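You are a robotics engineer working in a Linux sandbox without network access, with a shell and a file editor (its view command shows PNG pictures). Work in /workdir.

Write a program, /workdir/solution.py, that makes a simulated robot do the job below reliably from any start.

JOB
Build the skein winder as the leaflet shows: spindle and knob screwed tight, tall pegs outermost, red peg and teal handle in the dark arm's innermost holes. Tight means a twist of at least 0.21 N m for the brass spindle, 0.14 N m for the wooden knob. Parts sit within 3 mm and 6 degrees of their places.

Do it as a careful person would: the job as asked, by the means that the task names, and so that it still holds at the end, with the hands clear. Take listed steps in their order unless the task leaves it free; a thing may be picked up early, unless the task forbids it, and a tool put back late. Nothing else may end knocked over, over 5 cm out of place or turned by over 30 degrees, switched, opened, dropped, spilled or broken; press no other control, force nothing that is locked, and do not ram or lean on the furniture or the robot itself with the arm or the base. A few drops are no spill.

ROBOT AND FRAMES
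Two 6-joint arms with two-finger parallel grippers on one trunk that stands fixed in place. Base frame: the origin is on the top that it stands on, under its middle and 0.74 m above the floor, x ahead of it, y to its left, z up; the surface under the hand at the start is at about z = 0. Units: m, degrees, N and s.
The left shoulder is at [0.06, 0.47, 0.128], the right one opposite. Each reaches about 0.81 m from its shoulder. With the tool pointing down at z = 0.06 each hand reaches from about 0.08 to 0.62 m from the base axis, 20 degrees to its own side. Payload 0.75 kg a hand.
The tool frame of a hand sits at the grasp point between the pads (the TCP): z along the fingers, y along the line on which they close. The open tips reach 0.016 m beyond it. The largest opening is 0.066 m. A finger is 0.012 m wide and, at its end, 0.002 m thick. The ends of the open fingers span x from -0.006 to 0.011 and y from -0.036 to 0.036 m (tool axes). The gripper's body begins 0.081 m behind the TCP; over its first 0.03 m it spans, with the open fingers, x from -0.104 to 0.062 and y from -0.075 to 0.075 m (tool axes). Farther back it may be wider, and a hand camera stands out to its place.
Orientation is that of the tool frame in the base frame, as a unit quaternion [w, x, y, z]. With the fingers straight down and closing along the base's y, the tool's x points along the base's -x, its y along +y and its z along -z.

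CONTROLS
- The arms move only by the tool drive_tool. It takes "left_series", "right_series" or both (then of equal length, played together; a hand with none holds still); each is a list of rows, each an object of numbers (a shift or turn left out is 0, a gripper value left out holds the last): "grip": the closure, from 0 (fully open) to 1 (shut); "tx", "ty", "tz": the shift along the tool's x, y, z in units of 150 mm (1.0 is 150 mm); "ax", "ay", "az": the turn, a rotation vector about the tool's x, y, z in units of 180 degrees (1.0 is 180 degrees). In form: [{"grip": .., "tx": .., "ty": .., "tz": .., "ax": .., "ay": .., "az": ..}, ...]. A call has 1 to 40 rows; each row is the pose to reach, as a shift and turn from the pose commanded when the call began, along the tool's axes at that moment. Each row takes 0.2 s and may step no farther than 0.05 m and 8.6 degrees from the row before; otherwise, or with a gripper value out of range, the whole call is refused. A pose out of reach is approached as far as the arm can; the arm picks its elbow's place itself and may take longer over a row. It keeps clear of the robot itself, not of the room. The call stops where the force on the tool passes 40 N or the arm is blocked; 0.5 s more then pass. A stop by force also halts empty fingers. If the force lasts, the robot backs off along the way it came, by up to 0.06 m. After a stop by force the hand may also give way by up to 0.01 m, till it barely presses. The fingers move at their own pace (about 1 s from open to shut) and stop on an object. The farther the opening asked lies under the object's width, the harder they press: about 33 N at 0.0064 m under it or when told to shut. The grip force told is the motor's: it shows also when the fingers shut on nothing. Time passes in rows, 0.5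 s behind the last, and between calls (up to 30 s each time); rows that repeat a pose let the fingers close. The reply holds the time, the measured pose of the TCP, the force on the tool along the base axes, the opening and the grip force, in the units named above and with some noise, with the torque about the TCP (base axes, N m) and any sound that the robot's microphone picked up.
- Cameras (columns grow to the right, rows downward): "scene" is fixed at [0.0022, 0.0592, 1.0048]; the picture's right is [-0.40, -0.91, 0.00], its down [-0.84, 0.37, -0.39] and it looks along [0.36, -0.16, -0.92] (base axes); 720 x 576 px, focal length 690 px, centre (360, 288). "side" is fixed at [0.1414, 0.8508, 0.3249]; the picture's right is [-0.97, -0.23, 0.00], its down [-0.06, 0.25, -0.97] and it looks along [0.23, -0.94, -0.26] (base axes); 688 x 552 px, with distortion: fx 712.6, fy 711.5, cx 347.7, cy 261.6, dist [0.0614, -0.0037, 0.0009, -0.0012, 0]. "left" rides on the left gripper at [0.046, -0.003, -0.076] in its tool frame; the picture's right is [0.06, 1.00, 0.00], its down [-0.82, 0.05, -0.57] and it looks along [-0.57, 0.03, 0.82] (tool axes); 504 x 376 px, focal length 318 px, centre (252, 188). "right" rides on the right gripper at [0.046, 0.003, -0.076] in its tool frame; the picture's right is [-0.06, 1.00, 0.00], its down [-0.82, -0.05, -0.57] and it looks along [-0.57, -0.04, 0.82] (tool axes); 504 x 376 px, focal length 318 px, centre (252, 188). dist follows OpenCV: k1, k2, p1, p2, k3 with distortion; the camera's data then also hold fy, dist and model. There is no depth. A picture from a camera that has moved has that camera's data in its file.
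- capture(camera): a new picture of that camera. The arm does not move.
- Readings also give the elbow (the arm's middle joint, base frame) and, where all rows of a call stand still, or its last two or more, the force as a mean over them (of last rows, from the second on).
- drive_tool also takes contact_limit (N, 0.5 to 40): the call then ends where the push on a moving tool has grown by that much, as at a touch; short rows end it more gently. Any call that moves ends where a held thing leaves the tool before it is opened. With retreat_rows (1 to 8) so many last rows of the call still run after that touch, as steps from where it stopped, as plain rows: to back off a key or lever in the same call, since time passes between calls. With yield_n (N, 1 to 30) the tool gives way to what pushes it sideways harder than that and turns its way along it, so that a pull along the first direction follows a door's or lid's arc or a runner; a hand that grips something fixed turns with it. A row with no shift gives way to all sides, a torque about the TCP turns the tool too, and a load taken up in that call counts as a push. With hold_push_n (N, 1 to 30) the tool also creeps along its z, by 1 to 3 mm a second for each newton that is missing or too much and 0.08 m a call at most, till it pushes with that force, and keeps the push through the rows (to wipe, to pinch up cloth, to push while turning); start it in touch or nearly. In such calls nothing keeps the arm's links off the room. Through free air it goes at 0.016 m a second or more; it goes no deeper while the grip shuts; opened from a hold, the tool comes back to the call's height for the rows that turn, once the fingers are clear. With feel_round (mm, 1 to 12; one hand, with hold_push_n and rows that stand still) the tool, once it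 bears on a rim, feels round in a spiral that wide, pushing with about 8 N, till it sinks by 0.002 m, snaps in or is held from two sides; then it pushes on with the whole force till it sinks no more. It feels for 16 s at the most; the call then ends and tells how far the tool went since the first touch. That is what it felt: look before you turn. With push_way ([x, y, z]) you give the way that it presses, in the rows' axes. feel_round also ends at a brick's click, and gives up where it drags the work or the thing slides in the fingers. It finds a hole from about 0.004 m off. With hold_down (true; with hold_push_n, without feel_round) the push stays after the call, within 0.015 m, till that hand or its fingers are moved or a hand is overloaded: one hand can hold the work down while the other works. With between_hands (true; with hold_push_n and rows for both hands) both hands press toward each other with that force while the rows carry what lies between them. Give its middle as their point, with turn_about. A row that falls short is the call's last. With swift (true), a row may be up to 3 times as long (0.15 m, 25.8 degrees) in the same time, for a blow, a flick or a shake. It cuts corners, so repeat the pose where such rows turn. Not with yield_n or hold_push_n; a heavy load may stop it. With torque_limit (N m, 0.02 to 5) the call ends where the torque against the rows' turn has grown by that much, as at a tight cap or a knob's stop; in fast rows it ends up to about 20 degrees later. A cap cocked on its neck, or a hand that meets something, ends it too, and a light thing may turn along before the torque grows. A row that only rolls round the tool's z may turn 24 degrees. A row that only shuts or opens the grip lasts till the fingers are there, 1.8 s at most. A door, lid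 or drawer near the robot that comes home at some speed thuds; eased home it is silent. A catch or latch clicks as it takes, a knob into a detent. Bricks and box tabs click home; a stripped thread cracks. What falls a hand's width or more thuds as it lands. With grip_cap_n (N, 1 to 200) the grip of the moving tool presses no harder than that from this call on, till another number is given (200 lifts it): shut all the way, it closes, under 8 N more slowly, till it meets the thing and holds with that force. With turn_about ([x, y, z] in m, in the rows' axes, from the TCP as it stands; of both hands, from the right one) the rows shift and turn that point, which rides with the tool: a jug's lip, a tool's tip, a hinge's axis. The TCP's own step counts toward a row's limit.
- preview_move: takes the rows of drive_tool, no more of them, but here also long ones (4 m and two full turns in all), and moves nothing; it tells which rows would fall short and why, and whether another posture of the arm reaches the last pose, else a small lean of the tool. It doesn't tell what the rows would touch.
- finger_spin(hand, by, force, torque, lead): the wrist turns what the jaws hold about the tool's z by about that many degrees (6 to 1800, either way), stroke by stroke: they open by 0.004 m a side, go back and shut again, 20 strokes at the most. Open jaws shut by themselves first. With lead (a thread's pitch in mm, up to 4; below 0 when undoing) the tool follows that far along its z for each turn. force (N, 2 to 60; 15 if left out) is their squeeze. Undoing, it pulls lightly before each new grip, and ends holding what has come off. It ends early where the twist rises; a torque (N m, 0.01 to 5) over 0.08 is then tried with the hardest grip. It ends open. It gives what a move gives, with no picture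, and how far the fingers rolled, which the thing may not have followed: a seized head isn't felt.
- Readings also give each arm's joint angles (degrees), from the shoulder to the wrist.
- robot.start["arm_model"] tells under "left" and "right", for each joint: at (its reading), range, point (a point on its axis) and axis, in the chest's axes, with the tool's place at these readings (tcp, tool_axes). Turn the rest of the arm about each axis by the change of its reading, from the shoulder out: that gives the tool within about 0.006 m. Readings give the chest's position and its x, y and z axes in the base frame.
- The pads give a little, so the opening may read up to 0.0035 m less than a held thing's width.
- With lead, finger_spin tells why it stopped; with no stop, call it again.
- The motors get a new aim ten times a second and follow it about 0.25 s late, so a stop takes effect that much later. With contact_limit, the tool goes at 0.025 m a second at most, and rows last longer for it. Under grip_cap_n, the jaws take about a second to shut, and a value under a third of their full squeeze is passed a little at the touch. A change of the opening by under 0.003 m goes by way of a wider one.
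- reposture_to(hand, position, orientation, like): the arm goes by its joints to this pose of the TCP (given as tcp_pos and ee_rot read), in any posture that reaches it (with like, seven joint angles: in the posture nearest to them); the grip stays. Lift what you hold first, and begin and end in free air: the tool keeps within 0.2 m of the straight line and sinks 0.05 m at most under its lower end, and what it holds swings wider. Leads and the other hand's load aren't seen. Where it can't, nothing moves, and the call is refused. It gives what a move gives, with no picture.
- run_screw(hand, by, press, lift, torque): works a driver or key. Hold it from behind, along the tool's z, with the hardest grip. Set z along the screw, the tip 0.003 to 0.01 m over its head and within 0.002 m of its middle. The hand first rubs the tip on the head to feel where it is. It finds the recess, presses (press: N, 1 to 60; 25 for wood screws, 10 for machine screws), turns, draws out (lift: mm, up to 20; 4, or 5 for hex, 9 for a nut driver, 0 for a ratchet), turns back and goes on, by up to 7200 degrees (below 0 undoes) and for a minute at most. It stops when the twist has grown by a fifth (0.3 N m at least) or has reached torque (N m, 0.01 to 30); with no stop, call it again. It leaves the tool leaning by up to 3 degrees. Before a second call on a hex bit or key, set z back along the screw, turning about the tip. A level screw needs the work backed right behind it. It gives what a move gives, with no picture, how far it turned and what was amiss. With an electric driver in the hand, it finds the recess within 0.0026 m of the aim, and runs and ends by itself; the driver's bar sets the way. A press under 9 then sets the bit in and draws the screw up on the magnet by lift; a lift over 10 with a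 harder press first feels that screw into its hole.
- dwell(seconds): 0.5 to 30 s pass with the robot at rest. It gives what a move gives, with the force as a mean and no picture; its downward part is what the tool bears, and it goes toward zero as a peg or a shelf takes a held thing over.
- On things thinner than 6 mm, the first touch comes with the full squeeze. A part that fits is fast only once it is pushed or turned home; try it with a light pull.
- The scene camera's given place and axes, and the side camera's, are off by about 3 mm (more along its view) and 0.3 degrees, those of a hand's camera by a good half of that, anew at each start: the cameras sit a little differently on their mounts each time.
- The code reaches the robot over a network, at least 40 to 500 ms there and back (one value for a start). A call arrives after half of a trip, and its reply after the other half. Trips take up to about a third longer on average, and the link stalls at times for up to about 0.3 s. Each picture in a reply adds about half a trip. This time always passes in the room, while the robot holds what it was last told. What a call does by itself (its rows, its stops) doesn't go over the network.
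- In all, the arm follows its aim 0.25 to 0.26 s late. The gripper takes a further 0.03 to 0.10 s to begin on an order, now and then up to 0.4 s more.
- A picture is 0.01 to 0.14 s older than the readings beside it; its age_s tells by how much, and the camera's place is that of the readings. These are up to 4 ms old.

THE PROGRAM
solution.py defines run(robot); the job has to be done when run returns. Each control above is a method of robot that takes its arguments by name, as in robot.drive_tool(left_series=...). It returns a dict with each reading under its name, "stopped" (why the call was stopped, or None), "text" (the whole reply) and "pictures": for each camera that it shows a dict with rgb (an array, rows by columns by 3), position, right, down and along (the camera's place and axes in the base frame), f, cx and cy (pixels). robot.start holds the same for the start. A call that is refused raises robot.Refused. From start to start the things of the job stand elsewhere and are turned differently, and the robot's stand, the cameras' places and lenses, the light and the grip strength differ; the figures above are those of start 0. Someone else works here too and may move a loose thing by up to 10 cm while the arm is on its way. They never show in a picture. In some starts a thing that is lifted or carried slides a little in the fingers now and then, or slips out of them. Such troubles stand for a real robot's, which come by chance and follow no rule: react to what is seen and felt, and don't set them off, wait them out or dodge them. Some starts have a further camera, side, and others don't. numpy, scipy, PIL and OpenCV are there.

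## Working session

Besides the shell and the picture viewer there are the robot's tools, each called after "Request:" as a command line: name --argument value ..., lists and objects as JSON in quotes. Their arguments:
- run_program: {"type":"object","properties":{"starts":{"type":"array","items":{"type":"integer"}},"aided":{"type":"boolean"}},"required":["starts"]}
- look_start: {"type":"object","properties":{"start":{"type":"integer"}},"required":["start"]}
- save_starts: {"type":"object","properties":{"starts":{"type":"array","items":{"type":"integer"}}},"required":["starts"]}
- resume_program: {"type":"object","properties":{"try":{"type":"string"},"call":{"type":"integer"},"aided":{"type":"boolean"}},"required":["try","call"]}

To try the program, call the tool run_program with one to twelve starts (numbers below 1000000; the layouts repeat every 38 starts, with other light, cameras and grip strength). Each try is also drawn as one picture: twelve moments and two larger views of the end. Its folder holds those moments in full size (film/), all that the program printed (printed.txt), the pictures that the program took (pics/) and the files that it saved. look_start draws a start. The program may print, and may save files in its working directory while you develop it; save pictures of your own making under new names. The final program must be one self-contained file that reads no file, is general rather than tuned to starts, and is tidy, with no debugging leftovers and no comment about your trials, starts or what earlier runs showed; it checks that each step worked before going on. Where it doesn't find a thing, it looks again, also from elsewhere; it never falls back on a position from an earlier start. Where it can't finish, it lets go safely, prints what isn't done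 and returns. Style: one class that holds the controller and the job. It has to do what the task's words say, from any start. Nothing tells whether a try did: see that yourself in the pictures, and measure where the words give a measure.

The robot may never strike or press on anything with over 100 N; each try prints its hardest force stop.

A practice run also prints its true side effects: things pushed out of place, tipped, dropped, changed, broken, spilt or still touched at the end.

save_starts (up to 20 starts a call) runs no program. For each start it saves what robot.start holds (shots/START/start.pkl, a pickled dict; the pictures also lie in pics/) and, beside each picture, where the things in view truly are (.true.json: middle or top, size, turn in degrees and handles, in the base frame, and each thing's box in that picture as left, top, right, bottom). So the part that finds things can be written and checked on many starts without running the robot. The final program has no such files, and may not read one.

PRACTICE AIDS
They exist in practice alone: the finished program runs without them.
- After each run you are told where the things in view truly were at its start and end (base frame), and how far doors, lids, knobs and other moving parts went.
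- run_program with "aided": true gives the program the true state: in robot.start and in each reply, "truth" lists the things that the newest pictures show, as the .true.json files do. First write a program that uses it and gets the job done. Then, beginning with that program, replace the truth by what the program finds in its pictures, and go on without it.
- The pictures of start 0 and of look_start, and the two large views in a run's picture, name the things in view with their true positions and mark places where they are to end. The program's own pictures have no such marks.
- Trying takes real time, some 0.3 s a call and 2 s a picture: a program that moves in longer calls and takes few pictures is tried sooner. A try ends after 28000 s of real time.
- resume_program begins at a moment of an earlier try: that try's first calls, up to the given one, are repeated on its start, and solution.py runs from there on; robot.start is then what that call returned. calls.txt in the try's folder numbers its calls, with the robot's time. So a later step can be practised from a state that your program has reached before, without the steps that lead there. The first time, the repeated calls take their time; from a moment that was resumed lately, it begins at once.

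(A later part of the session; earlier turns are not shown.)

```bash
cd /workdir; for s in 0 2 19; do echo == $s; grep -E 'SETBACK|EXC|PART|STOP|tight' runs/026_start$s/log.txt | sed -E 's/ +/ /g; s/ \. / /; s/; the comm.*//' | cut -c1-150 | awk '{printf "%s | ", $0} END{print ""}'; done
```

```text
== 0
32 PART foot l 0 z19 g16 c1.7  | 73 PART cross foot r 0 z19 g16 c0.9  | 121 PART spindle r 0 z40 g16 c0.5  | 249 tight 0.17/2.5 0.10/2.0 0.14/2.8 0.21/2.7 0.27/3.4 0.26/2.9 0.34/3.6 0.32/3.5 0.25/2.8 0.31/3.3 0.38/3.8 0.44/4.1  | 255 PART first washer r 0 z14 g16 c1.4  | 295 PART pale arm l 0 z19 g16 c0.3  | 334 PART dark arm l 0 z19 g16 c1.5  | 367 PART second washer r 0 z14 g16 c1.3  | 409 PART knob l 0 z18 g16 c0.5  | 580 tight 0.22/2.0 0.24/2.0 0.22/1.8 0.28/2.4 0.23/2.3 0.24/2.2 0.19/1.6 0.32/2.7 0.48/3.8  | 586 PART tall peg 1 r 0 z100 g16 c0.4  | 627 PART tall peg 2 r -12 z61 g16 c1.0  | 668 PART tall peg 3 r 0 z100 g16 c0.5  | 702 PART tall peg 4 r 0 z61 g16 c0.3  | 736 STOP None | 736 SETBACK the right arm was stopped on its way: it is out of reach  | 741 PART red peg r 0 z49 g16 c0.6  | 785 SETBACK the red peg is not where it was  | 791 SETBACK the red peg cannot be picked up  | 798 SETBACK the red peg cannot be picked up  | 804 SETBACK the red peg cannot be picked up  | 804 EXC Setback('gave up') build:1611 < run:5 < run:69 | 
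== 2
34 PART foot r 0 z19 g16 c1.7  | 73 PART cross foot l 0 z19 g16 c2.1  | 136 PART spindle r 0 z40 g16 c0.4  | 261 tight 0.17/2.2 0.24/2.4 0.28/2.9 0.32/3.3 0.30/2.8 0.11/1.8 0.13/1.8 0.24/2.8 0.35/3.5 0.30/2.7 0.48/4.0 0.55/4.3  | 267 PART first washer r 0 z14 g16 c1.4  | 302 SETBACK the pale arm cannot be picked up  | 307 PART pale arm l 0 z19 g16 c1.7  | 420 PART dark arm l 0 z19 g16 c0.3  | 460 PART second washer r 0 z14 g16 c1.3  | 495 STOP stopped in row 23 (right hand): the arm was blocked (upper arm on something outside) | 495 SETBACK the right arm was stopped on its way: stopped in row 23 (right hand): the arm was blocked (upper arm on something outside) | 496 STOP stopped in row 7 (right hand): the arm was blocked (upper arm on something outside) | 500 PART knob r -132 z-1 g16 c7.3 REST | 612 SETBACK there is no room for the knob  | 616 SETBACK the knob cannot be picked up  | 617 SETBACK the knob cannot be picked up  | 618 SETBACK the knob cannot be picked up  | 618 EXC Setback('gave up') build:1611 < run:5 < run:69 | 
== 19
33 PART foot l 0 z19 g16 c1.0  | 72 PART cross foot l 0 z19 g16 c0.9  | 116 PART spindle r -36 z38 g16 c4.7  | 273 tight 0.25/2.6 0.16/2.4 0.23/2.8 0.33/3.0 0.40/3.6  | 279 PART first washer r 0 z14 g16 c1.3  | 327 PART pale arm l 0 z19 g16 c0.4  | 491 SETBACK the pale arm does not go in  | 495 PART pale arm l held c0.7  | 520 PART dark arm l 0 z19 g16 c0.3  | 555 PART second washer r 0 z14 g16 c1.2  | 596 PART knob r 0 z18 g16 c0.8  | 767 tight 0.24/2.9 0.25/3.2 0.28/3.3 0.29/3.2  | 773 PART tall peg 1 r 0 z61 g16 c0.3  | 806 PART tall peg 2 r 12 z61 g16 c1.0  | 984 SETBACK the tall peg 2 does not go in  | 989 PART tall peg 2 r held c0.0  | 1108 PART tall peg 3 r 0 z100 g16 c0.5  | 1179 SETBACK the tall peg 3 is not where it was  | 1183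 PART tall peg 3 l -48 z101 g16 c4.1  | 1186 SETBACK the tall peg 3 is not where it was  | 1190 PART tall peg 3 l -48 z101 g16 c4.1  | 1192 SETBACK the tall peg 3 is not where it was  | 1196 PART tall peg 3 l -48 z101 g16 c4.1  | 1198 SETBACK the tall peg 3 is not where it was  | 1202 PART tall peg 3 l -48 z101 g16 c4.1  | 1204 SETBACK the tall peg 3 is not where it was  | 1204 EXC Setback('gave up') build:1611 < run:5 < run:69 | 
```

```bash
cd /workdir; wc -l src/*; cat src/a_head.py
```

```text
  442 src/a_head.py
  314 src/b_est.py
  149 src/c_find.py
  237 src/d_move.py
  265 src/e_skill.py
  210 src/f_job.py
 1617 total
"""Builds the skein winder with two arms.

One Kalman filter holds the poses of all parts and the errors of arms and cameras.  It is fed by
fitting the parts' outlines to pictures, and every move is planned and corrected from it.
"""
import itertools
from types import SimpleNamespace

import cv2
import numpy as np
from scipy.spatial import ConvexHull
from scipy.spatial.transform import Rotation

MM = 0.001
DEG = np.pi / 180
HANDS = ("left", "right")


# ---------------------------------------------------------------- poses

def frame(position=(0, 0, 0), rotation=np.eye(3)):
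    pose = np.eye(4)
    pose[:3, :3], pose[:3, 3] = rotation, position
    return pose


def shift(x=0.0, y=0.0, z=0.0):
    return frame((x, y, z))


def screw(twist):
    """The pose of a shift and a rotation vector."""
    return frame(twist[:3], cv2.Rodrigues(np.array(twist[3:], float))[0])


def twist_of(pose):
    return np.r_[pose[:3, 3], Rotation.from_matrix(pose[:3, :3]).as_rotvec()]


def turn(axis, angle):
    i, j = {"x": (1, 2), "y": (2, 0), "z": (0, 1)}[axis]
    pose = np.eye(4)
    pose[i, i] = pose[j, j] = np.cos(angle)
    pose[j, i], pose[i, j] = np.sin(angle), -np.sin(angle)
    return pose


def inv(pose):
    return frame(-pose[:3, :3].T @ pose[:3, 3], pose[:3, :3].T)


def apply(pose, points):
    return np.asarray(points) @ pose[:3, :3].T + pose[:3, 3]


def adjoint(pose):
    x, y, z = pose[:3, 3]
    out = np.zeros((6, 6))
    out[:3, :3] = out[3:, 3:] = pose[:3, :3]
    out[:3, 3:] = np.array([[0, -z, y], [z, 0, -x], [-y, x, 0]]) @ pose[:3, :3]
    return out


def blend(start, end, share):
    return start @ screw(twist_of(inv(start) @ end) * share)


def heading(vector):
    return np.arctan2(vector[1], vector[0])


def wrap(angle, period=2 * np.pi):
    return (angle + period / 2) % period - period / 2


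def spread(mm, degrees):
    """Standard deviations of a pose: along its axes and about them."""
    return np.r_[np.broadcast_to(mm, 3) * MM, np.broadcast_to(degrees, 3) * DEG]


def pointing(position, yaw, lean=0.0):
    """A tool that points down, leaning toward the direction yaw and closing across it."""
    return frame(position) @ turn("z", yaw) @ turn("y", np.pi - lean)


# ---------------------------------------------------------------- the robot

SHOULDER = {"left": np.array([0.06, 0.47, 0.128]), "right": np.array([0.06, -0.47, 0.128])}
JOINT_SIGN = {"left": np.array([-1, 1, 1, -1, 1, -1]), "right": np.ones(6)}
LENS = {"left": np.array([46.45, -2.8, -76.15]) * MM, "right": np.array([46.45, 2.8, -76.15]) * MM}
UPPER_ARM, FOREARM, WRIST = np.array([0.06, 0.0, 0.3]), 0.3, 0.2
JOINT_RANGE = np.array([[-150, -95, 12, -150, 14, -170], [150, 66, 168, 150, 122, 170]]) * DEG
DEAD_BAND = np.array([0.3, 1.5, 0.7, 0.3, 0.3, 0.3]) * DEG
ROLL_SPAN = 150 * DEG
FULL_OPENING, FINGER_TIP = 0.066, 0.016
DRIFT = spread(0.35, 0.15)
ROW_UNITS = np.repeat([0.15, np.pi], 3)
GOOD_FIT = 0.45
TABLE = ((-0.03, -0.58), (0.74, 0.5))
BACK_OF_TABLE = 0.56


def arm_frames(joints):
    """The frames of the six joints and of the tool, from the shoulder."""
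    steps = (turn("z", joints[0]), turn("y", joints[1]), frame(UPPER_ARM) @ turn("y", joints[2] - np.pi / 2),
             shift(FOREARM) @ turn("x", joints[3]), turn("y", joints[4]), turn("x", joints[5]),
             shift(WRIST) @ turn("y", np.pi / 2))
    return list(itertools.accumulate(steps, np.matmul))


def joint_twists(frames):
    return np.stack([adjoint(pose)[:, axis] for pose, axis in zip(frames, (5, 4, 4, 3, 4, 3))], 1)


def arm_joints(tool):
    """The joint angles for a tool pose given from the shoulder; the arm stretches toward a far one."""
    wrist = tool[:3, 3] - WRIST * tool[:3, 2]
    upper, crook = np.linalg.norm(UPPER_ARM), np.arctan2(UPPER_ARM[0], UPPER_ARM[2])
    span = np.clip(np.linalg.norm(wrist), 0.02, upper + FOREARM - 1e-6)
    rise = np.arccos((upper ** 2 + span ** 2 - FOREARM ** 2) / (2 * upper * span))
    bend = np.arccos((upper ** 2 + FOREARM ** 2 - span ** 2) / (2 * upper * FOREARM))
    waist, elbow = heading(wrist), np.pi - bend + crook
    shoulder = np.arctan2(np.hypot(*wrist[:2]), wrist[2]) - rise - crook
    rest = inv(turn("z", waist) @ turn("y", shoulder + elbow - np.pi / 2)) @ tool @ turn("y", -np.pi / 2)
    return np.array([waist, shoulder, elbow, np.arctan2(rest[1, 0], -rest[2, 0]),
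                     np.arccos(np.clip(rest[0, 0], -1, 1)), np.arctan2(rest[0, 1], rest[0, 2])])


def corners(*ranges):
    return np.array(list(itertools.product(*ranges)), float) * MM


def solid(points):
    hull = ConvexHull(points)
    return SimpleNamespace(points=points[hull.vertices], planes=np.unique(hull.equations.round(6), axis=0))


def distance_to(piece, points):
    """A lower bound on the distance of the nearest of the points from a convex solid."""
    return (points @ piece.planes[:, :3].T + piece.planes[:, 3]).max(1).min()


def column(x, y, radius, height):
    return np.array([(x + radius * np.cos(a), y + radius * np.sin(a), z)
                     for a in np.arange(0, 2 * np.pi, 0.025 / max(radius, 0.025)) for z in np.arange(height, 0, -0.03)])


FINGER = (np.vstack([corners((-6, 11), (0, 3), (16,)), corners((-26, 26), (0, 27), (-45,))]),
          corners((-28, 28), (0, 45), (-45, -72)))
PALM = [solid(corners(*box)) for box in (((-30, 40), (-78, 78), (-72, -102)), ((-104, 0), (-28, 28), (-81, -140)),
                                         ((-45, 62), (-40, 40), (-81, -230)))]
TIP_EDGE = corners((-6, 6), (0,), (16,))
FINGERS = {side: [solid(piece * [1, side, 1]) for piece in FINGER] for side in (-1, 1)}


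# ---------------------------------------------------------------- the parts

def grid(low, high, step):
    axes = [np.linspace(a, b, int(np.ceil((b - a) / step)) + 1) for a, b in zip(low, high)]
    return np.stack(np.meshgrid(*axes), -1).reshape(-1, len(axes))


def bar(colour, length, width, height, notch=0.0, notch_up=True, holes=()):
    """A bar along x with its underside at z = 0, with a halving notch; holes are (x, y, radius)."""
    end, side, top, cut, mid = length / 2 * MM, width / 2 * MM, height * MM, notch / 2 * MM, height / 2 * MM
    lap = (0, mid) if notch_up else (mid, top)
    if not notch:
        outline, lap = [(-end, 0), (end, 0), (end, top), (-end, top)], (0, top)
        boxes = [((-end, -side, 0), (end, side, top))]
    else:
        outline = [(-end, 0), (end, 0), (end, top), (cut, top), (cut, mid), (-cut, mid), (-cut, top), (-end, top)]
        outline = [(x, z if notch_up else top - z) for x, z in outline]
        boxes = [((-end, -side, 0), (-cut, side, top)), ((cut, -side, 0), (end, side, top)),
                 ((-cut, -side, lap[0]), (cut, side, lap[1]))]
    return SimpleNamespace(
        colour=colour, profile=None, outline=outline, boxes=boxes, end=end, side=side, top=top, rests=[np.eye(4)],
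        halo=np.array([(x * end, y * (side + 0.007), top) for x in np.linspace(-0.9, 0.9, 7) for y in (-1, 1)]
                      + [(x * (end + d), 0, top) for x in (-1, 1) for d in (0.008, 0.016, 0.024)]),
        box=solid(corners((-length / 2, length / 2), (-width / 2, width / 2), (0, height))),
        rings=[(x * MM, y * MM, top if x or y else lap[1], r * MM) for x, y, r in holes],
        core=grid((-0.9 * end, -0.6 * side, 0.8 * top), (0.9 * end, 0.6 * side, 0.8 * top), 0.025),
        cloud=np.vstack([grid((low[0], low[1], high[2]), high, 0.01) for low, high in boxes]))


def leaflet():
    """A sheet that leans back, known by its twelve brown pictures on white."""
    sheet = bar("print", 297, 420, 1)
    sheet.rests = [turn("y", -62 * DEG) @ shift(sheet.end)]
    sheet.core = corners((-105, -20, 62), (-152, -51, 51, 152), (1,))
    sheet.halo = np.vstack([corners((-142, 118, 142), (-150, -75, 0, 75, 150), (1,)),
                            corners((-105, -20, 62), (-207, 207), (1,))])
    sheet.cloud = grid((-sheet.end, -sheet.side, 0), (sheet.end, sheet.side, 0), 0.02)
    return sheet


def lying(first, second):
    """The pose of a turned part that lies on two rims, each given as (z, radius)."""
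    tilt = np.pi / 2 - np.arctan2(second[1] - first[1], second[0] - first[0])
    return turn("y", tilt) @ shift(-first[1] * MM, 0, -first[0] * MM)


def turned(colour, profile, core, rests=(), bore=0.0):
    """A part turned about z; the profile is (z, radius), and the colour shows between the heights core."""
    profile = np.array([(0, 0)] + profile + [(profile[-1][0], 0)], float) * MM
    top, side = profile.max(0)
    angles = np.arange(8) * np.pi / 4
    heights = np.r_[profile[1:-1, 0], np.arange(0, top, 0.012)]
    radii = np.r_[profile[1:-1, 1], np.interp(np.arange(0, top, 0.012), *profile[1:-1].T)]
    inner = (bore * MM + side) / 2 if bore else 0.4 * side
    return SimpleNamespace(
        colour=colour, profile=profile, outline=[], boxes=[], end=side, side=side, top=top,
        box=solid(corners((-side, side), (-side, side), (0, top)) / MM),
        rings=[(0, 0, top, bore * MM)] if bore else [], rests=[np.eye(4), *rests],
        core=np.array([(inner * np.cos(a), inner * np.sin(a), z) for z in np.linspace(*core, 3) * MM for a in angles]),
        cloud=np.array([(r * np.cos(a), r * np.sin(a), z) for z, r in zip(heights, radii) for a in angles]))


PIN = [(0, 3), (1, 3.8), (11, 3.8)]
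ARM_HOLES = [(x, 0, 4.15) for x in (0, -55, 55, -95, 95, -135, 135)]
BOARD_HOLES = [(52, 55, 4.15), (52, -55, 4.15), (-20, 27.5, 4.15)]
SHAPES = {
    "foot": bar("pale", 220, 36, 20, 37, True, [(0, 0, 7)]),
    "cross foot": bar("dark", 220, 36, 20, 37, False, [(0, 0, 4.5)]),
    "pale arm": bar("pale", 300, 30, 16, 30.8, True, ARM_HOLES),
    "dark arm": bar("dark", 300, 30, 16, 30.8, False, ARM_HOLES),
    "board": bar("board", 275, 160, 18, holes=BOARD_HOLES),
    "leaflet": leaflet(),
    "spindle": turned("brass", [(0, 3), (1, 3.8), (16, 3.8), (16, 13.7), (38, 13.7), (38, 3.9), (60.5, 3.9), (60.5, 3),
                                (67, 3), (69, 1.9)], (21, 33), [lying((16, 13.7), (38, 13.7))]),
    "knob": turned("dark", [(0, 15), (12, 15), (18, 9), (20, 4)], (4, 13),
                   [shift(z=0.02) @ turn("y", np.pi), lying((0, 15), (12, 15))]),
    "red peg": turned("red", PIN + [(11, 6.5), (36, 6.5), (42, 9), (48, 5)], (17, 42),
                      [lying((11, 6.5), (42, 9))]),
    "handle": turned("teal", PIN + [(11, 7.6), (25, 7.8), (42, 11.8), (58, 12), (67, 6)], (22, 58),
                     [lying((11, 7.6), (42, 11.8))]),
}
SHAPES["knob"].rings = [(0, 0, 0, 3.1 * MM)]
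WASHERS = {"first washer": (-101, 35, 26), "second washer": (-101, -35, 26)}
TALL_PEGS = {f"tall peg {k + 1}": (x, y, 7)
             for k, (x, y) in enumerate([(52.5, 0), (112.5, 55), (112.5, 0), (112.5, -55)])}
SHAPES.update(dict.fromkeys(WASHERS, turned("white", [(0, 14), (3, 14)], (2, 3), bore=4.4)))
SHAPES.update(dict.fromkeys(TALL_PEGS, turned("tan", PIN + [(11, 7), (83, 7), (93, 9), (99, 5)],
                                              (25, 90), [lying((11, 7), (93, 9))])))
BARS = ("foot", "cross foot", "pale arm", "dark arm")
SMALL_PARTS = ("spindle", "red peg", "handle", "knob")
PEGS = (*TALL_PEGS, "red peg", "handle")


def fitting(part, on, place, gate, floor=0):
    """The part can first catch so many mm (gate) above its place, and is lowered to floor mm above it."""
    return SimpleNamespace(part=part, on=on, place=place, spin=np.eye(4), gate=gate * MM, floor=floor * MM)


ACROSS = turn("z", np.pi / 2)
STEPS = [
    fitting("foot", None, None, 0), fitting("cross foot", "foot", ACROSS, 20),
    fitting("spindle", "cross foot", shift(z=0.004), 16, 6), fitting("first washer", "spindle", shift(z=0.038), 31, 4),
    fitting("pale arm", "spindle", shift(z=0.041) @ ACROSS, 28), fitting("dark arm", "pale arm", ACROSS, 20),
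    fitting("second washer", "spindle", shift(z=0.057), 12, 4), fitting("knob", "spindle", shift(z=0.061), 8, 6),
    *(fitting(peg, arm, shift(x, 0, 0.005), 11)
      for peg, (arm, x) in zip(TALL_PEGS, itertools.product(("pale arm", "dark arm"), (0.135, -0.135)))),
    fitting("red peg", "dark arm", shift(0.055, 0, 0.005), 11),
    fitting("handle", "dark arm", shift(-0.055, 0, 0.005), 11),
]
TIGHT = {"spindle": 0.21, "knob": 0.14}
SEARCH = [0.5 * MM * np.sqrt(max(k, 0)) * np.array([np.cos(2.4 * k), np.sin(2.4 * k)]) for k in range(-2, 20)]
WIDE_GAP, NARROW_GAP = 0.016, 0.009
# Where a part is gripped along its axis, and how far the fingertips reach beyond that: by choice, and at least.
GRIPS = {"spindle": [(31, 7, 5)], "knob": [(7, 4.5, 3)], "red peg": [(42, 9, 4)], "handle": [(50, 9, 5)],
         **dict.fromkeys(TALL_PEGS, [(52, 7, 3), (93, 9, 4)]), **dict.fromkeys(WASHERS, [(1.5, 4, 1)])}


def holds_on(name):
    """The ways to hold a part, as (cost, tool pose in the part's frame)."""
    shape, holds = SHAPES[name], []
    if name in BARS:
        for lean in np.array([0, -15, -30, 15, 30]) * DEG:
            tips = pointing((shape.side + 0.017 + 0.015 * max(lean, 0), 0, 0.003 + 0.008 * abs(np.sin(lean))), 0, lean)
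            holds.append((abs(lean) + 2 * max(lean, 0), tips @ shift(z=-FINGER_TIP)))
        return holds
    leans = sorted(range(-24, 25, 12) if name in WASHERS else range(-96, 97, 12), key=abs) + [132, -132] * (name == "knob")
    for lean, (height, *depths) in itertools.product(np.array(leans) * DEG, np.array(GRIPS[name]) * MM):
        rise = 0.003 * abs(np.sin(lean)) * (name == "knob" and abs(lean) < np.pi / 2)
        for shallow, beyond in enumerate(depths):
            hold = pointing((0, 0, height + rise), 0, lean) @ shift(z=beyond - FINGER_TIP)
            x, _, z = inv(hold)[:3, 3] - LENS["right"]
            unseen = np.clip(2 - np.arctan2(-x, z) / (5 * DEG), 0, 2)
            holds.append((abs(lean) + 2 * (lean != 0 and name in TIGHT) + shallow + unseen + 4 * height, hold))
    return holds


# Ranges of hue (degrees), saturation and log brightness, with the table as the neutral.
COLOURS = {
    "pale": ((0, 15), (0.22, 0.9), (-0.6, 0.6)), "dark": ((-22, 2), (0.17, 0.8), (-1.8, -0.35)),
    "board": ((-4, 10), (0.3, 0.9), (-1.3, -0.25)), "tan": ((1, 18), (0.25, 0.9), (-1.1, 0.4)),
    "brass": ((10, 30), (0.6, 3.0), (-1.6, 0.9)), "red": ((-42, -18), (0.55, 3.0), (-1.9, 0.3)),
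    "teal": ((125, 178), (0.4, 3.0), (-2.0, 0.3)), "white": ((-200, 200), (-1, 0.18), (-1.3, 0.8)),
    "glint": ((12, 60), (0.06, 3.0), (0.02, 2.0)), "table": ((-200, 200), (-1, 0.16), (-9, 9)),
    "robot": ((-200, 200), (-1, 0.17), (-5, -0.75)),
}


def outline_points(shape, eye, step):
    """Points on the edges and contours that a shape may show to an eye, and their directions."""
    points, tangents = [], []

    def line(a, b):
        a, way = np.array(a), np.subtract(b, a)
        count = max(2, int(np.linalg.norm(way) / step))
        points.append(a + np.outer((np.arange(count) + 0.5) / count, way))
        tangents.append(np.tile(way / np.linalg.norm(way), (count, 1)))

    angles = np.arange(48) * np.pi / 24
    out = np.stack([np.cos(angles), np.sin(angles), 0 * angles], 1)
    around = np.cross([0, 0, 1], out)
    for (x0, z0), (x1, z1) in zip(shape.outline, shape.outline[1:] + shape.outline[:1]):
        line((x0, -shape.side, z0), (x0, shape.side, z0))
        for y in (-shape.side, shape.side):
            line((x0, y, z0), (x1, y, z1))
    for x, y, z, radius in shape.rings:
        if (eye[2] > z) == (z > 0):
            points.append(out * radius + [x, y, z])
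            tangents.append(around)
    if shape.profile is not None:
        ways = np.diff(shape.profile, axis=0)
        ways /= np.linalg.norm(ways, axis=1)[:, None]
        for k, (z, radius) in enumerate(shape.profile[1:-1], 1):
            ring = out * radius + [0, 0, z]
            facing = [((eye - ring) * out).sum(1) * rise > (eye[2] - z) * flare for rise, flare in ways[k - 1:k + 1]]
            bend = ways[k - 1, 0] * ways[k, 1] - ways[k - 1, 1] * ways[k, 0]
            shows = (facing[0] != facing[1]) & (bend < 0) | facing[0] & facing[1] & (bend < -0.95)
            points.append(ring[shows])
            tangents.append(around[shows])
            rise, flare = ways[k]
            graze = (radius + flare / max(rise, 1e-6) * (eye[2] - z)) / (np.hypot(*eye[:2]) + 1e-9)
            if rise > 0.05 and abs(graze) < 1:
                for angle in heading(eye) + np.arccos(graze) * np.array([-1, 1]):
                    line(*[(r * np.cos(angle), r * np.sin(angle), h) for h, r in shape.profile[k:k + 2]])
    return np.vstack(points), np.vstack(tangents)


def hidden_by(shape, eye, points, skin=0.00015):
    """Which of the points the shape hides from the eye; all are given in the shape's frame."""
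    rays = np.where(np.abs(points - eye) < 1e-9, 1e-9, points - eye)
    hidden = np.zeros(len(points), bool)
    for low, high in shape.boxes:
        a, b = (np.array(low) + skin - eye) / rays, (np.array(high) - skin - eye) / rays
        enter, leave = np.minimum(a, b).max(1), np.maximum(a, b).min(1)
        hidden |= (enter < leave) & (enter < 1) & (leave > 0)
    for (z0, r0), (z1, r1) in itertools.pairwise([] if shape.profile is None else shape.profile):
        if z1 > z0:
            a, b = (z0 + skin - eye[2]) / rays[:, 2], (z1 - skin - eye[2]) / rays[:, 2]
            enter, leave = np.maximum(np.minimum(a, b), 0), np.minimum(np.maximum(a, b), 1)
            flare = (r1 - r0) / (z1 - z0)
            radius, growth = r0 - skin + flare * (eye[2] - z0), flare * rays[:, 2]
            square = (rays[:, :2] ** 2).sum(1) - growth ** 2
            linear = rays[:, :2] @ eye[:2] - radius * growth
            for t in (enter, leave, np.clip(-linear / (square + 1e-15), enter, leave)):
                hidden |= (enter < leave) & (square * t * t + 2 * linear * t + eye[:2] @ eye[:2] < radius ** 2)
    return hidden


# ---------------------------------------------------------------- pictures

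def camera_pose(picture):
    left, _, right = np.linalg.svd(np.stack([picture["right"], picture["down"], picture["along"]], 1))
    return frame(picture["position"], left @ right)


def tones(rgb):
    """Log brightness and two colour contrasts."""
    red, green, blue = np.moveaxis(np.log(rgb.astype(np.float32) + 6), -1, 0)
    return np.stack([(red + green + blue) / 3, red - blue, green - (red + blue) / 2], -1)


def colour_match(tone, colour):
    values = np.degrees(np.arctan2(tone[..., 2], tone[..., 1])), np.hypot(tone[..., 1], tone[..., 2]), tone[..., 0]
    match = 1.0
    for value, (low, high), soft in zip(values, COLOURS[colour], (6, 0.12, 0.25)):
        match = match * np.clip(np.minimum(value - low, high - value) / soft + 0.5, 0, 1)
    return match.astype(np.float32)


def sample(image, pixels, outside=0.0):
    flat = pixels.reshape(-1, pixels.shape[-2], 2).astype(np.float32)
    values = cv2.remap(image, flat, None, cv2.INTER_LINEAR, borderValue=(outside,) * 4)
    return values.reshape(pixels.shape[:-1] + image.shape[2:])


def project(view, points):
    return points[..., :2] / np.maximum(points[..., 2:], 1e-3) * view.focal + view.centre


def back_project(view, camera, pixels, height):
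    """Where the rays of pixels meet a level plane."""
    rays = np.c_[(pixels - view.centre) / view.focal, np.ones(len(pixels))] @ camera[:3, :3].T
    return camera[:3, 3] + rays * ((height - camera[2, 3]) / np.minimum(rays[:, 2], -0.05))[:, None]


def peaks(image, count, apart):
    """The pixels of the highest clear maxima."""
    rows, columns = np.nonzero((image >= cv2.dilate(image, np.ones((apart, apart)))) & (image > 0.08))
    return np.c_[columns, rows][np.argsort(-image[rows, columns])[:count]]


def pixel_motion(view, pose, points):
    """How the pixels of a body's points move with a small twist of the body."""
    seen = apply(pose, points)
    by_point = np.zeros((len(points), 2, 3))
    by_point[:, 0, 0] = by_point[:, 1, 1] = 1
    by_point[:, :, 2] = -seen[:, :2] / seen[:, 2:]
    by_shift = by_point @ pose[:3, :3] * (view.focal / seen[:, 2])[:, None, None]
    return np.concatenate([by_shift, np.cross(points[:, None], by_shift)], 2)


def contrast(rgb):
    red, green, blue = np.moveaxis(np.log(rgb + 18), -1, 0)
    return np.stack([(red + green + blue) / 3, (red - blue) * 1.2, (red + blue - 2 * green) * 0.8], -1)


def find_edges(view, pixels, normals, reach):
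    """The distance to the likeliest edge along each normal, and how clear that edge is."""
    steps = np.arange(-reach - 1.5, reach + 1.51, 0.5)
    across = pixels[:, None] + normals[:, None] * steps[:, None]
    along = normals[:, None, ::-1] * [-1, 1]
    colours = sum(sample(view.rgb, np.clip(across + along * k, 0, view.size - 1)) for k in (-1, 0, 1)) / 3
    strength, slope = (np.linalg.norm(c[:, 4:] - c[:, :-4], axis=2) for c in (contrast(colours), colours))
    steps = steps[2:-2]
    peak = np.zeros_like(strength)
    peak[:, 1:-1] = strength[:, 1:-1] * (strength[:, 1:-1] >= np.maximum(strength[:, 2:], strength[:, :-2]))
    best = (np.minimum(peak, 0.35) * np.exp(-0.5 * (steps / (0.6 * reach)) ** 2)).argmax(1)
    rows = np.arange(len(best))
    near = np.clip(best[:, None] + np.arange(-3, 4), 0, len(steps) - 1)
    weight = slope[rows[:, None], near]
    weight = np.maximum(weight - 0.5 * weight.max(1)[:, None], 0) + 1e-9
    return (weight * steps[near]).sum(1) / weight.sum(1), np.clip((peak[rows, best] - 0.04) / 0.12, 0, 1)


class Setback(Exception):
    """A step did not work out."""
```

```bash
cd /workdir; cat src/b_est.py
```

```text
class WinderBuilder:
    """The controller and the job."""

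    def __init__(self, robot):
        self.robot = robot
        self.random = np.random.default_rng(0)
        self.reply = robot.start
        self.nodes, self.covariance = {}, np.zeros((0, 0))
        self.arms, self.neutral = {}, {}
        self.add("scene", None, camera_pose(robot.start["pictures"]["scene"]), spread((3, 3, 7), 0.35))
        for hand in HANDS:
            arm = self.arms[hand] = SimpleNamespace(holds=None, held_width=0.0, free_lag=0.0, way=np.zeros(6))
            self.read(hand)
            arm.aim = arm.reading
            camera = camera_pose(robot.start["pictures"][hand])
            arm.mount = frame(LENS[hand], arm.reading[:3, :3].T @ camera[:3, :3])
            arm.bias = frame(apply(arm.reading, LENS[hand]) - camera[:3, 3])
            self.add(hand + " base", None, frame(SHOULDER[hand]), spread(3, 0.5))
            self.add(hand + " joints", None, np.zeros(6), np.array([1.5, 1, 1.2, 4, 2, 3.5]) * DEG)
            self.add(hand + " tool", hand, np.eye(4), DRIFT)
            self.add(hand + " camera", hand + " tool", arm.mount, spread(2.5, 0.3))
        self.start_job()

    # ------------------------------------------------------------ the filter

    def add(self, name, parent, local, sigma):
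        """Enters a frame into the filter, placed in its parent's frame."""
        size = len(self.covariance)
        if name not in self.nodes:
            self.nodes[name] = SimpleNamespace(rows=slice(size, size + 6), lost=False)
            self.covariance = np.pad(self.covariance, (0, 6))
        node = self.nodes[name]
        node.parent, node.local = parent, local
        self.covariance[node.rows] = self.covariance[:, node.rows] = 0
        self.covariance[node.rows, node.rows] = np.diag(np.square(sigma))

    def locate(self, name):
        """The pose of a frame, and how it moves with the filter's errors."""
        if name is None:
            return np.eye(4), np.zeros((6, len(self.covariance)))
        if name in HANDS:
            arm, offsets = self.arms[name], self.nodes[name + " joints"]
            base, motion = self.locate(name + " base")
            frames = arm_frames(arm.joints + offsets.local)
            motion[:, offsets.rows] = adjoint(base) @ joint_twists(frames)
            return base @ frames[-1] @ inv(frame(SHOULDER[name]) @ arm_frames(arm.joints)[-1]) @ arm.reading, motion
        node = self.nodes[name]
        pose, motion = self.locate(node.parent)
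        pose = pose @ node.local
        motion[:, node.rows] = adjoint(pose)
        return pose, motion

    def pose(self, name):
        return self.locate(name)[0]

    def relative(self, viewer, name):
        (origin, origin_motion), (pose, motion) = self.locate(viewer), self.locate(name)
        return inv(origin) @ pose, adjoint(inv(pose)) @ (motion - origin_motion)

    def attach(self, name, parent):
        """From now on the frame moves with this parent."""
        node = self.nodes[name]
        node.local, motion = self.relative(parent, name)
        node.parent = parent
        across = motion @ self.covariance
        across[:, node.rows] = across @ motion.T
        self.covariance[node.rows], self.covariance[:, node.rows] = across, across.T

    def loosen(self, name, about, sigma, keep=1.0):
        """Adds doubt along the axes of the frame about, and forgets what is known along those not kept."""
        rows = self.nodes[name].rows
        change = adjoint(inv(self.pose(name)) @ about)
        kept = change * np.asarray(keep) @ np.linalg.inv(change)
        self.covariance[rows] = kept @ self.covariance[rows]
        self.covariance[:, rows] = self.covariance[:, rows] @ kept.T
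        self.covariance[rows, rows] += change * np.square(sigma) @ change.T

    def put(self, name, pose):
        node = self.nodes[name]
        node.local = inv(self.pose(node.parent)) @ pose

    def fuse(self, viewer, name, fit):
        """Updates the filter with a fitted pose of a frame as the viewer sees it."""
        before = {key: node.local for key, node in self.nodes.items()}
        error = np.zeros(len(self.covariance))
        for _ in range(3):
            pose, motion = self.relative(viewer, name)
            cross = self.covariance @ motion.T
            gain = cross @ np.linalg.inv(np.eye(6) + fit.weight @ motion @ cross)
            error = gain @ (fit.pull - fit.weight @ (twist_of(inv(fit.pose) @ pose) - motion @ error))
            for key, node in self.nodes.items():
                step = error[node.rows]
                node.local = before[key] + step if key.endswith("joints") else before[key] @ screw(step)
        self.covariance -= gain @ fit.weight @ cross.T
        self.covariance = (self.covariance + self.covariance.T) / 2

    def surprise(self, viewer, name, fit):
        """The squared Mahalanobis distance of a fit from what the filter expects."""
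        pose, motion = self.relative(viewer, name)
        doubt = motion @ self.covariance @ motion.T
        pull = fit.pull - fit.weight @ twist_of(inv(fit.pose) @ pose)
        scaled = np.linalg.solve(np.eye(6) + fit.weight @ doubt, pull)
        return scaled @ np.linalg.solve(fit.weight + np.eye(6), pull)

    def known(self, name):
        node = self.nodes.get(name)
        return name not in SHAPES or node is not None and not node.lost and self.known(node.parent)

    def parts(self):
        return [name for name in SHAPES if self.known(name)]

    # ------------------------------------------------------------ seeing

    def view_of(self, camera, picture):
        rgb = picture["rgb"].astype(np.float32)
        view = SimpleNamespace(
            camera=camera if camera == "scene" else camera + " camera", rgb=rgb, focal=picture["f"], maps={},
            centre=np.array([picture["cx"], picture["cy"]]) - 0.5, size=np.array(rgb.shape[1::-1]))
        tone = tones(cv2.GaussianBlur(rgb, (0, 0), 0.7))
        coarse = tone[::4, ::4].reshape(-1, 3)
        plain = coarse[(np.abs(coarse[:, 1:] - self.neutral.get(camera, np.zeros(3))[1:]).max(1) < 0.25)
                       & (coarse[:, 0] > np.percentile(coarse[:, 0], 97) - 0.5)]
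        if camera not in self.neutral or len(plain) > 0.15 * len(coarse):
            self.neutral[camera] = np.median(plain if len(plain) else coarse, 0)
        view.tone = tone - self.neutral[camera].astype(np.float32)
        if camera in HANDS:
            arm = self.arms[camera]
            arm.reading = arm.bias @ camera_pose(picture) @ inv(arm.mount)
            fingers = np.zeros(rgb.shape[:2], np.uint8)
            for side in FINGERS:
                for piece in FINGERS[side]:
                    points = apply(inv(self.nodes[view.camera].local), piece.points + [0, side * arm.opening / 2, 0])
                    pixels = project(view, np.maximum(points, [-1, -1, 0.008]))
                    cv2.fillConvexPoly(fingers, cv2.convexHull(pixels.astype(np.int32)), 1)
            near = cv2.dilate(fingers, np.ones((25, 25)))
            blind = (fingers & (colour_match(view.tone - np.float32([0.5, 0, 0]), "robot") > 0.4)
                     | near & (colour_match(view.tone + np.float32([0.35, 0, 0]), "robot") > 0.4))
        else:
            blind = cv2.morphologyEx((colour_match(view.tone, "robot") > 0.4).astype(np.uint8), cv2.MORPH_OPEN,
                                     np.ones((7, 7)))
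        view.blind = cv2.dilate(blind, np.ones((5, 5))).astype(np.float32)
        return view

    def edge_map(self, view, blur):
        """The picture's structure tensor at one scale."""
        if blur not in view.maps:
            smooth = cv2.GaussianBlur(contrast(view.rgb), (0, 0), blur)
            dx, dy = (cv2.Sobel(smooth, -1, *order) * (blur / 3) for order in ((1, 0), (0, 1)))
            tensor = np.dstack([(dx * dx).sum(2), 2 * (dx * dy).sum(2), (dy * dy).sum(2)])
            view.maps[blur] = tensor * (cv2.GaussianBlur(view.blind, (0, 0), blur / 2) < 0.1)[..., None]
        return view.maps[blur]

    def colour_map(self, view, colour, blur=0):
        if (colour, blur) not in view.maps:
            if blur:
                match = cv2.GaussianBlur(self.colour_map(view, colour), (0, 0), blur)
            elif colour == "print":
                darker = cv2.morphologyEx(view.tone[..., 0], cv2.MORPH_BLACKHAT, np.ones((31, 31)))
                match = np.clip(darker / 0.2 - 0.4, 0, 1) * (1 - view.blind)
            elif colour == "brass":
                match = np.maximum(colour_match(view.tone, colour), colour_match(view.tone, "glint"))
            else:
                match = colour_match(view.tone, colour)
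            view.maps[colour, blur] = match
        return view.maps[colour, blur]

    def in_sight(self, view, name, pose, others):
        """The outline and core points of a part that the picture should show, or None if they are too few."""
        shape, eye = SHAPES[name], inv(pose)[:3, 3]
        edge, tangents = outline_points(shape, eye, max(np.linalg.norm(eye) * 4 / view.focal, MM))
        points = np.vstack([edge, shape.core])
        seen = apply(pose, points)
        pixels = project(view, seen)
        on_edge = np.arange(len(points)) < len(edge)
        front = ~on_edge
        front[on_edge] = ~hidden_by(shape, eye, edge)
        shown = front & (seen[:, 2] > 0.03) & (np.minimum(pixels, view.size - 1 - pixels).min(1) > 3)
        shown &= sample(view.blind, np.clip(pixels, -9, 9999)) < 0.01
        for other, place in others.items():
            if other != name and shown.any():
                rays = seen[shown] / np.linalg.norm(seen[shown], axis=1)[:, None]
                size = SHAPES[other].end + SHAPES[other].side + SHAPES[other].top
                if np.linalg.norm(np.cross(rays, place[:3, 3]), axis=1).min() < size:
                    shown[shown] = ~hidden_by(SHAPES[other], inv(place)[:3, 3], apply(inv(place), seen[shown]))
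        chosen = np.flatnonzero(shown & on_edge)
        chosen = chosen[np.unique(np.floor(pixels[chosen] / 2) @ [1, 1000], return_index=True)[1]]
        if len(chosen) < 10:
            return None
        ways = project(view, apply(pose, edge[chosen] + 1e-4 * tangents[chosen])) - pixels[chosen]
        normals = ways[:, ::-1] * [-1, 1] / (np.linalg.norm(ways, axis=1)[:, None] + 1e-12)
        return SimpleNamespace(points=edge[chosen], pixels=pixels[chosen], normals=normals,
                               core=points[shown & ~on_edge], share=shown[on_edge].sum() / front[on_edge].sum())

    def search(self, view, name, pose, doubt, sight):
        """Coarse to fine search, within the doubt, for the pose at which edges and colour match best."""
        thin = slice(None, None, len(sight.points) // 120 + 1)
        points, normals = np.vstack([sight.points[thin], sight.core]), sight.normals[thin]
        values, vectors = np.linalg.eigh(doubt)
        root = vectors * np.sqrt(np.maximum(values, 0))
        motion = pixel_motion(view, pose, points).reshape(-1, 6) @ root
        values, vectors = np.linalg.eigh(motion.T @ motion / len(points))
        root, reach = root @ vectors, np.sqrt(np.maximum(values, 1e-9))
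        facing = np.c_[normals[:, 0] ** 2, normals[:, 0] * normals[:, 1], normals[:, 1] ** 2].astype(np.float32)
        best, width = np.zeros((1, 6)), np.full(6, 1.3)
        for blur in (8, 4, 2, 1):
            if reach.max() < blur * 1.2 or blur > max(np.ptp(sight.pixels, axis=0).min() / 5, 2):
                continue
            tried = np.vstack([best, best[self.random.integers(len(best), size=900)]
                               + self.random.normal(size=(900, 6)) * width])
            twists = tried @ root.T
            moved = points @ Rotation.from_rotvec(twists[:, 3:]).as_matrix().transpose(0, 2, 1) + twists[:, None, :3]
            pixels = np.clip(project(view, apply(pose, moved)), -9, 9999)
            edges = (sample(self.edge_map(view, blur), pixels[:, :len(normals)]) * facing).sum(2)
            score = np.minimum(np.sqrt(np.maximum(edges, 0)) / 0.3, 1).mean(1) - 0.004 * (tried ** 2).sum(1)
            if len(sight.core):
                colours = sample(self.colour_map(view, SHAPES[name].colour, blur), pixels[:, len(normals):], 0.3)
                score += 0.5 * colours.mean(1)
            best, width = tried[np.argsort(-score)[:25]], np.minimum(0.8 * blur / reach, 0.6)
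        return pose @ screw(root @ best[0])

    def fit(self, view, name, expected, doubt, others):
        """Fits a part's outline to a picture, starting from a pose expected with this covariance."""
        sight = self.in_sight(view, name, expected, others)
        if sight is None:
            return None
        pose = self.search(view, name, expected, doubt, sight)
        for reach in (4, 3, 2):
            sight = self.in_sight(view, name, pose, others)
            if sight is None:
                return None
            offsets, clear = find_edges(view, sight.pixels, sight.normals, reach)
            motion = np.einsum("ni,nij->nj", sight.normals, pixel_motion(view, pose, sight.points))
            away, step = twist_of(inv(expected) @ pose), np.zeros(6)
            for softness in (reach / 2, reach / 4, reach / 5, reach / 5):
                trust = clear / (1 + ((offsets - motion @ step) / softness) ** 2) / (0.25 + len(offsets) / 250)
                weight, pull = motion.T * trust @ motion, motion.T * trust @ offsets
                step = np.linalg.solve(np.eye(6) + doubt @ weight, doubt @ pull - away)
            pose = pose @ screw(step)
        middle = sight.points.mean(0)
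        ray = np.r_[middle - inv(pose)[:3, 3], 0, 0, 0] * 0.1 * MM / np.linalg.norm(sight.points.std(0))
        change = adjoint(frame(middle))
        floor = change * spread(0.08 + 0.3 * np.linalg.norm(pose[:3, 3]), 0.12) ** 2 @ change.T + np.outer(ray, ray)
        damp = np.linalg.inv(np.eye(6) + weight @ floor)
        edges = (clear * np.exp(-0.5 * ((offsets - motion @ step) / 0.6) ** 2)).mean()
        colours = self.colour_map(view, SHAPES[name].colour)
        colour = sample(colours, project(view, apply(pose, sight.core))).mean() if len(sight.core) else 0.4
        edges *= 1.25 if name == "spindle" else 1
        return SimpleNamespace(pose=pose, weight=damp @ weight, pull=damp @ (pull - weight @ step), edges=edges,
                               colour=colour, count=len(offsets), share=sight.share,
                               score=edges * min(1, 0.65 + colour))

    def others_in(self, view):
        camera = inv(self.pose(view.camera))
        return {name: camera @ self.pose(name) for name in self.parts()}

    def track(self, view, name, boldness=1.0):
        """Updates a part from a picture: True if it is seen, False if it is missing, None if out of sight."""
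        known = self.covariance.copy()
        self.shake(name, boldness)
        expected, motion = self.relative(view.camera, name)
        doubt, self.covariance = motion @ self.covariance @ motion.T, known
        fit = self.fit(view, name, expected, doubt, self.others_in(view))
        self.noted(view, name, fit)
        if fit is None or fit.share < 0.15 and fit.count < 40:
            return None
        moved = self.surprise(view.camera, name, fit) > 16
        if fit.score < GOOD_FIT + 0.15 * moved:
            return False if fit.share > 0.4 else None
        if moved:
            self.shake(name, 2 * boldness)
        self.fuse(view.camera, name, fit)
        return True

    def noted(self, view, name, fit):
        pass

    def shake(self, name, boldness=1.0):
        """Allows for the ways in which a part, and all that it rests on, can get out of place unnoticed."""
        node, pose = self.nodes[name], self.pose(name)
        if node.parent is None:
            self.loosen(name, frame(pose[:3, 3]), spread((2, 2, 0), (0, 0, 1.5)) * boldness)
        elif node.parent.endswith("tool"):
            self.loosen(name, self.pose(node.parent), spread((1.5, 0, 2), (0.3, 2, 0.3)) * boldness)
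        else:
            self.loosen(name, pose, spread(0.2, np.array([1, 1, 3]) * boldness if name == "pale arm" else 0.25))
            self.shake(node.parent, boldness)

    def take_in(self, view):
        """Updates all parts that a picture shows, the largest first; tells which of them were seen."""
        others = self.others_in(view)
        sights = {name: self.in_sight(view, name, pose, others) for name, pose in others.items() if name != "leaflet"}
        names = sorted((name for name in sights if sights[name]), key=lambda name: -len(sights[name].points))
        seen = {name: self.track(view, name) for name in names}
        if any(seen.values()):
            seen.update({name: self.track(view, name) for name in names if seen[name] is False})
        return seen

    def look(self, camera):
        view = self.view_of(camera, self.robot.capture(camera=camera)["pictures"][camera])
        view.seen = self.take_in(view)
        return view

    def read(self, hand):
        arm, (w, x, y, z) = self.arms[hand], self.reply[hand + "_ee_rot"]
        arm.reading = frame(self.reply[hand + "_tcp_pos"], Rotation.from_quat([x, y, z, w]).as_matrix())
        arm.joints = np.delete(self.reply[hand + "_joint angles"], 2) * DEG * JOINT_SIGN[hand]
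        arm.opening = self.reply[hand + "_gripper_width"]

    def drift(self, hand, distance):
        """The arm's unexplained error changes as the arm moves."""
        node, kept = self.nodes[hand + " tool"], np.exp(-distance / 0.2)
        node.local = screw(twist_of(node.local) * kept)
        self.loosen(hand + " tool", self.pose(hand + " tool"), DRIFT * np.sqrt(1 - kept ** 2), kept)
```

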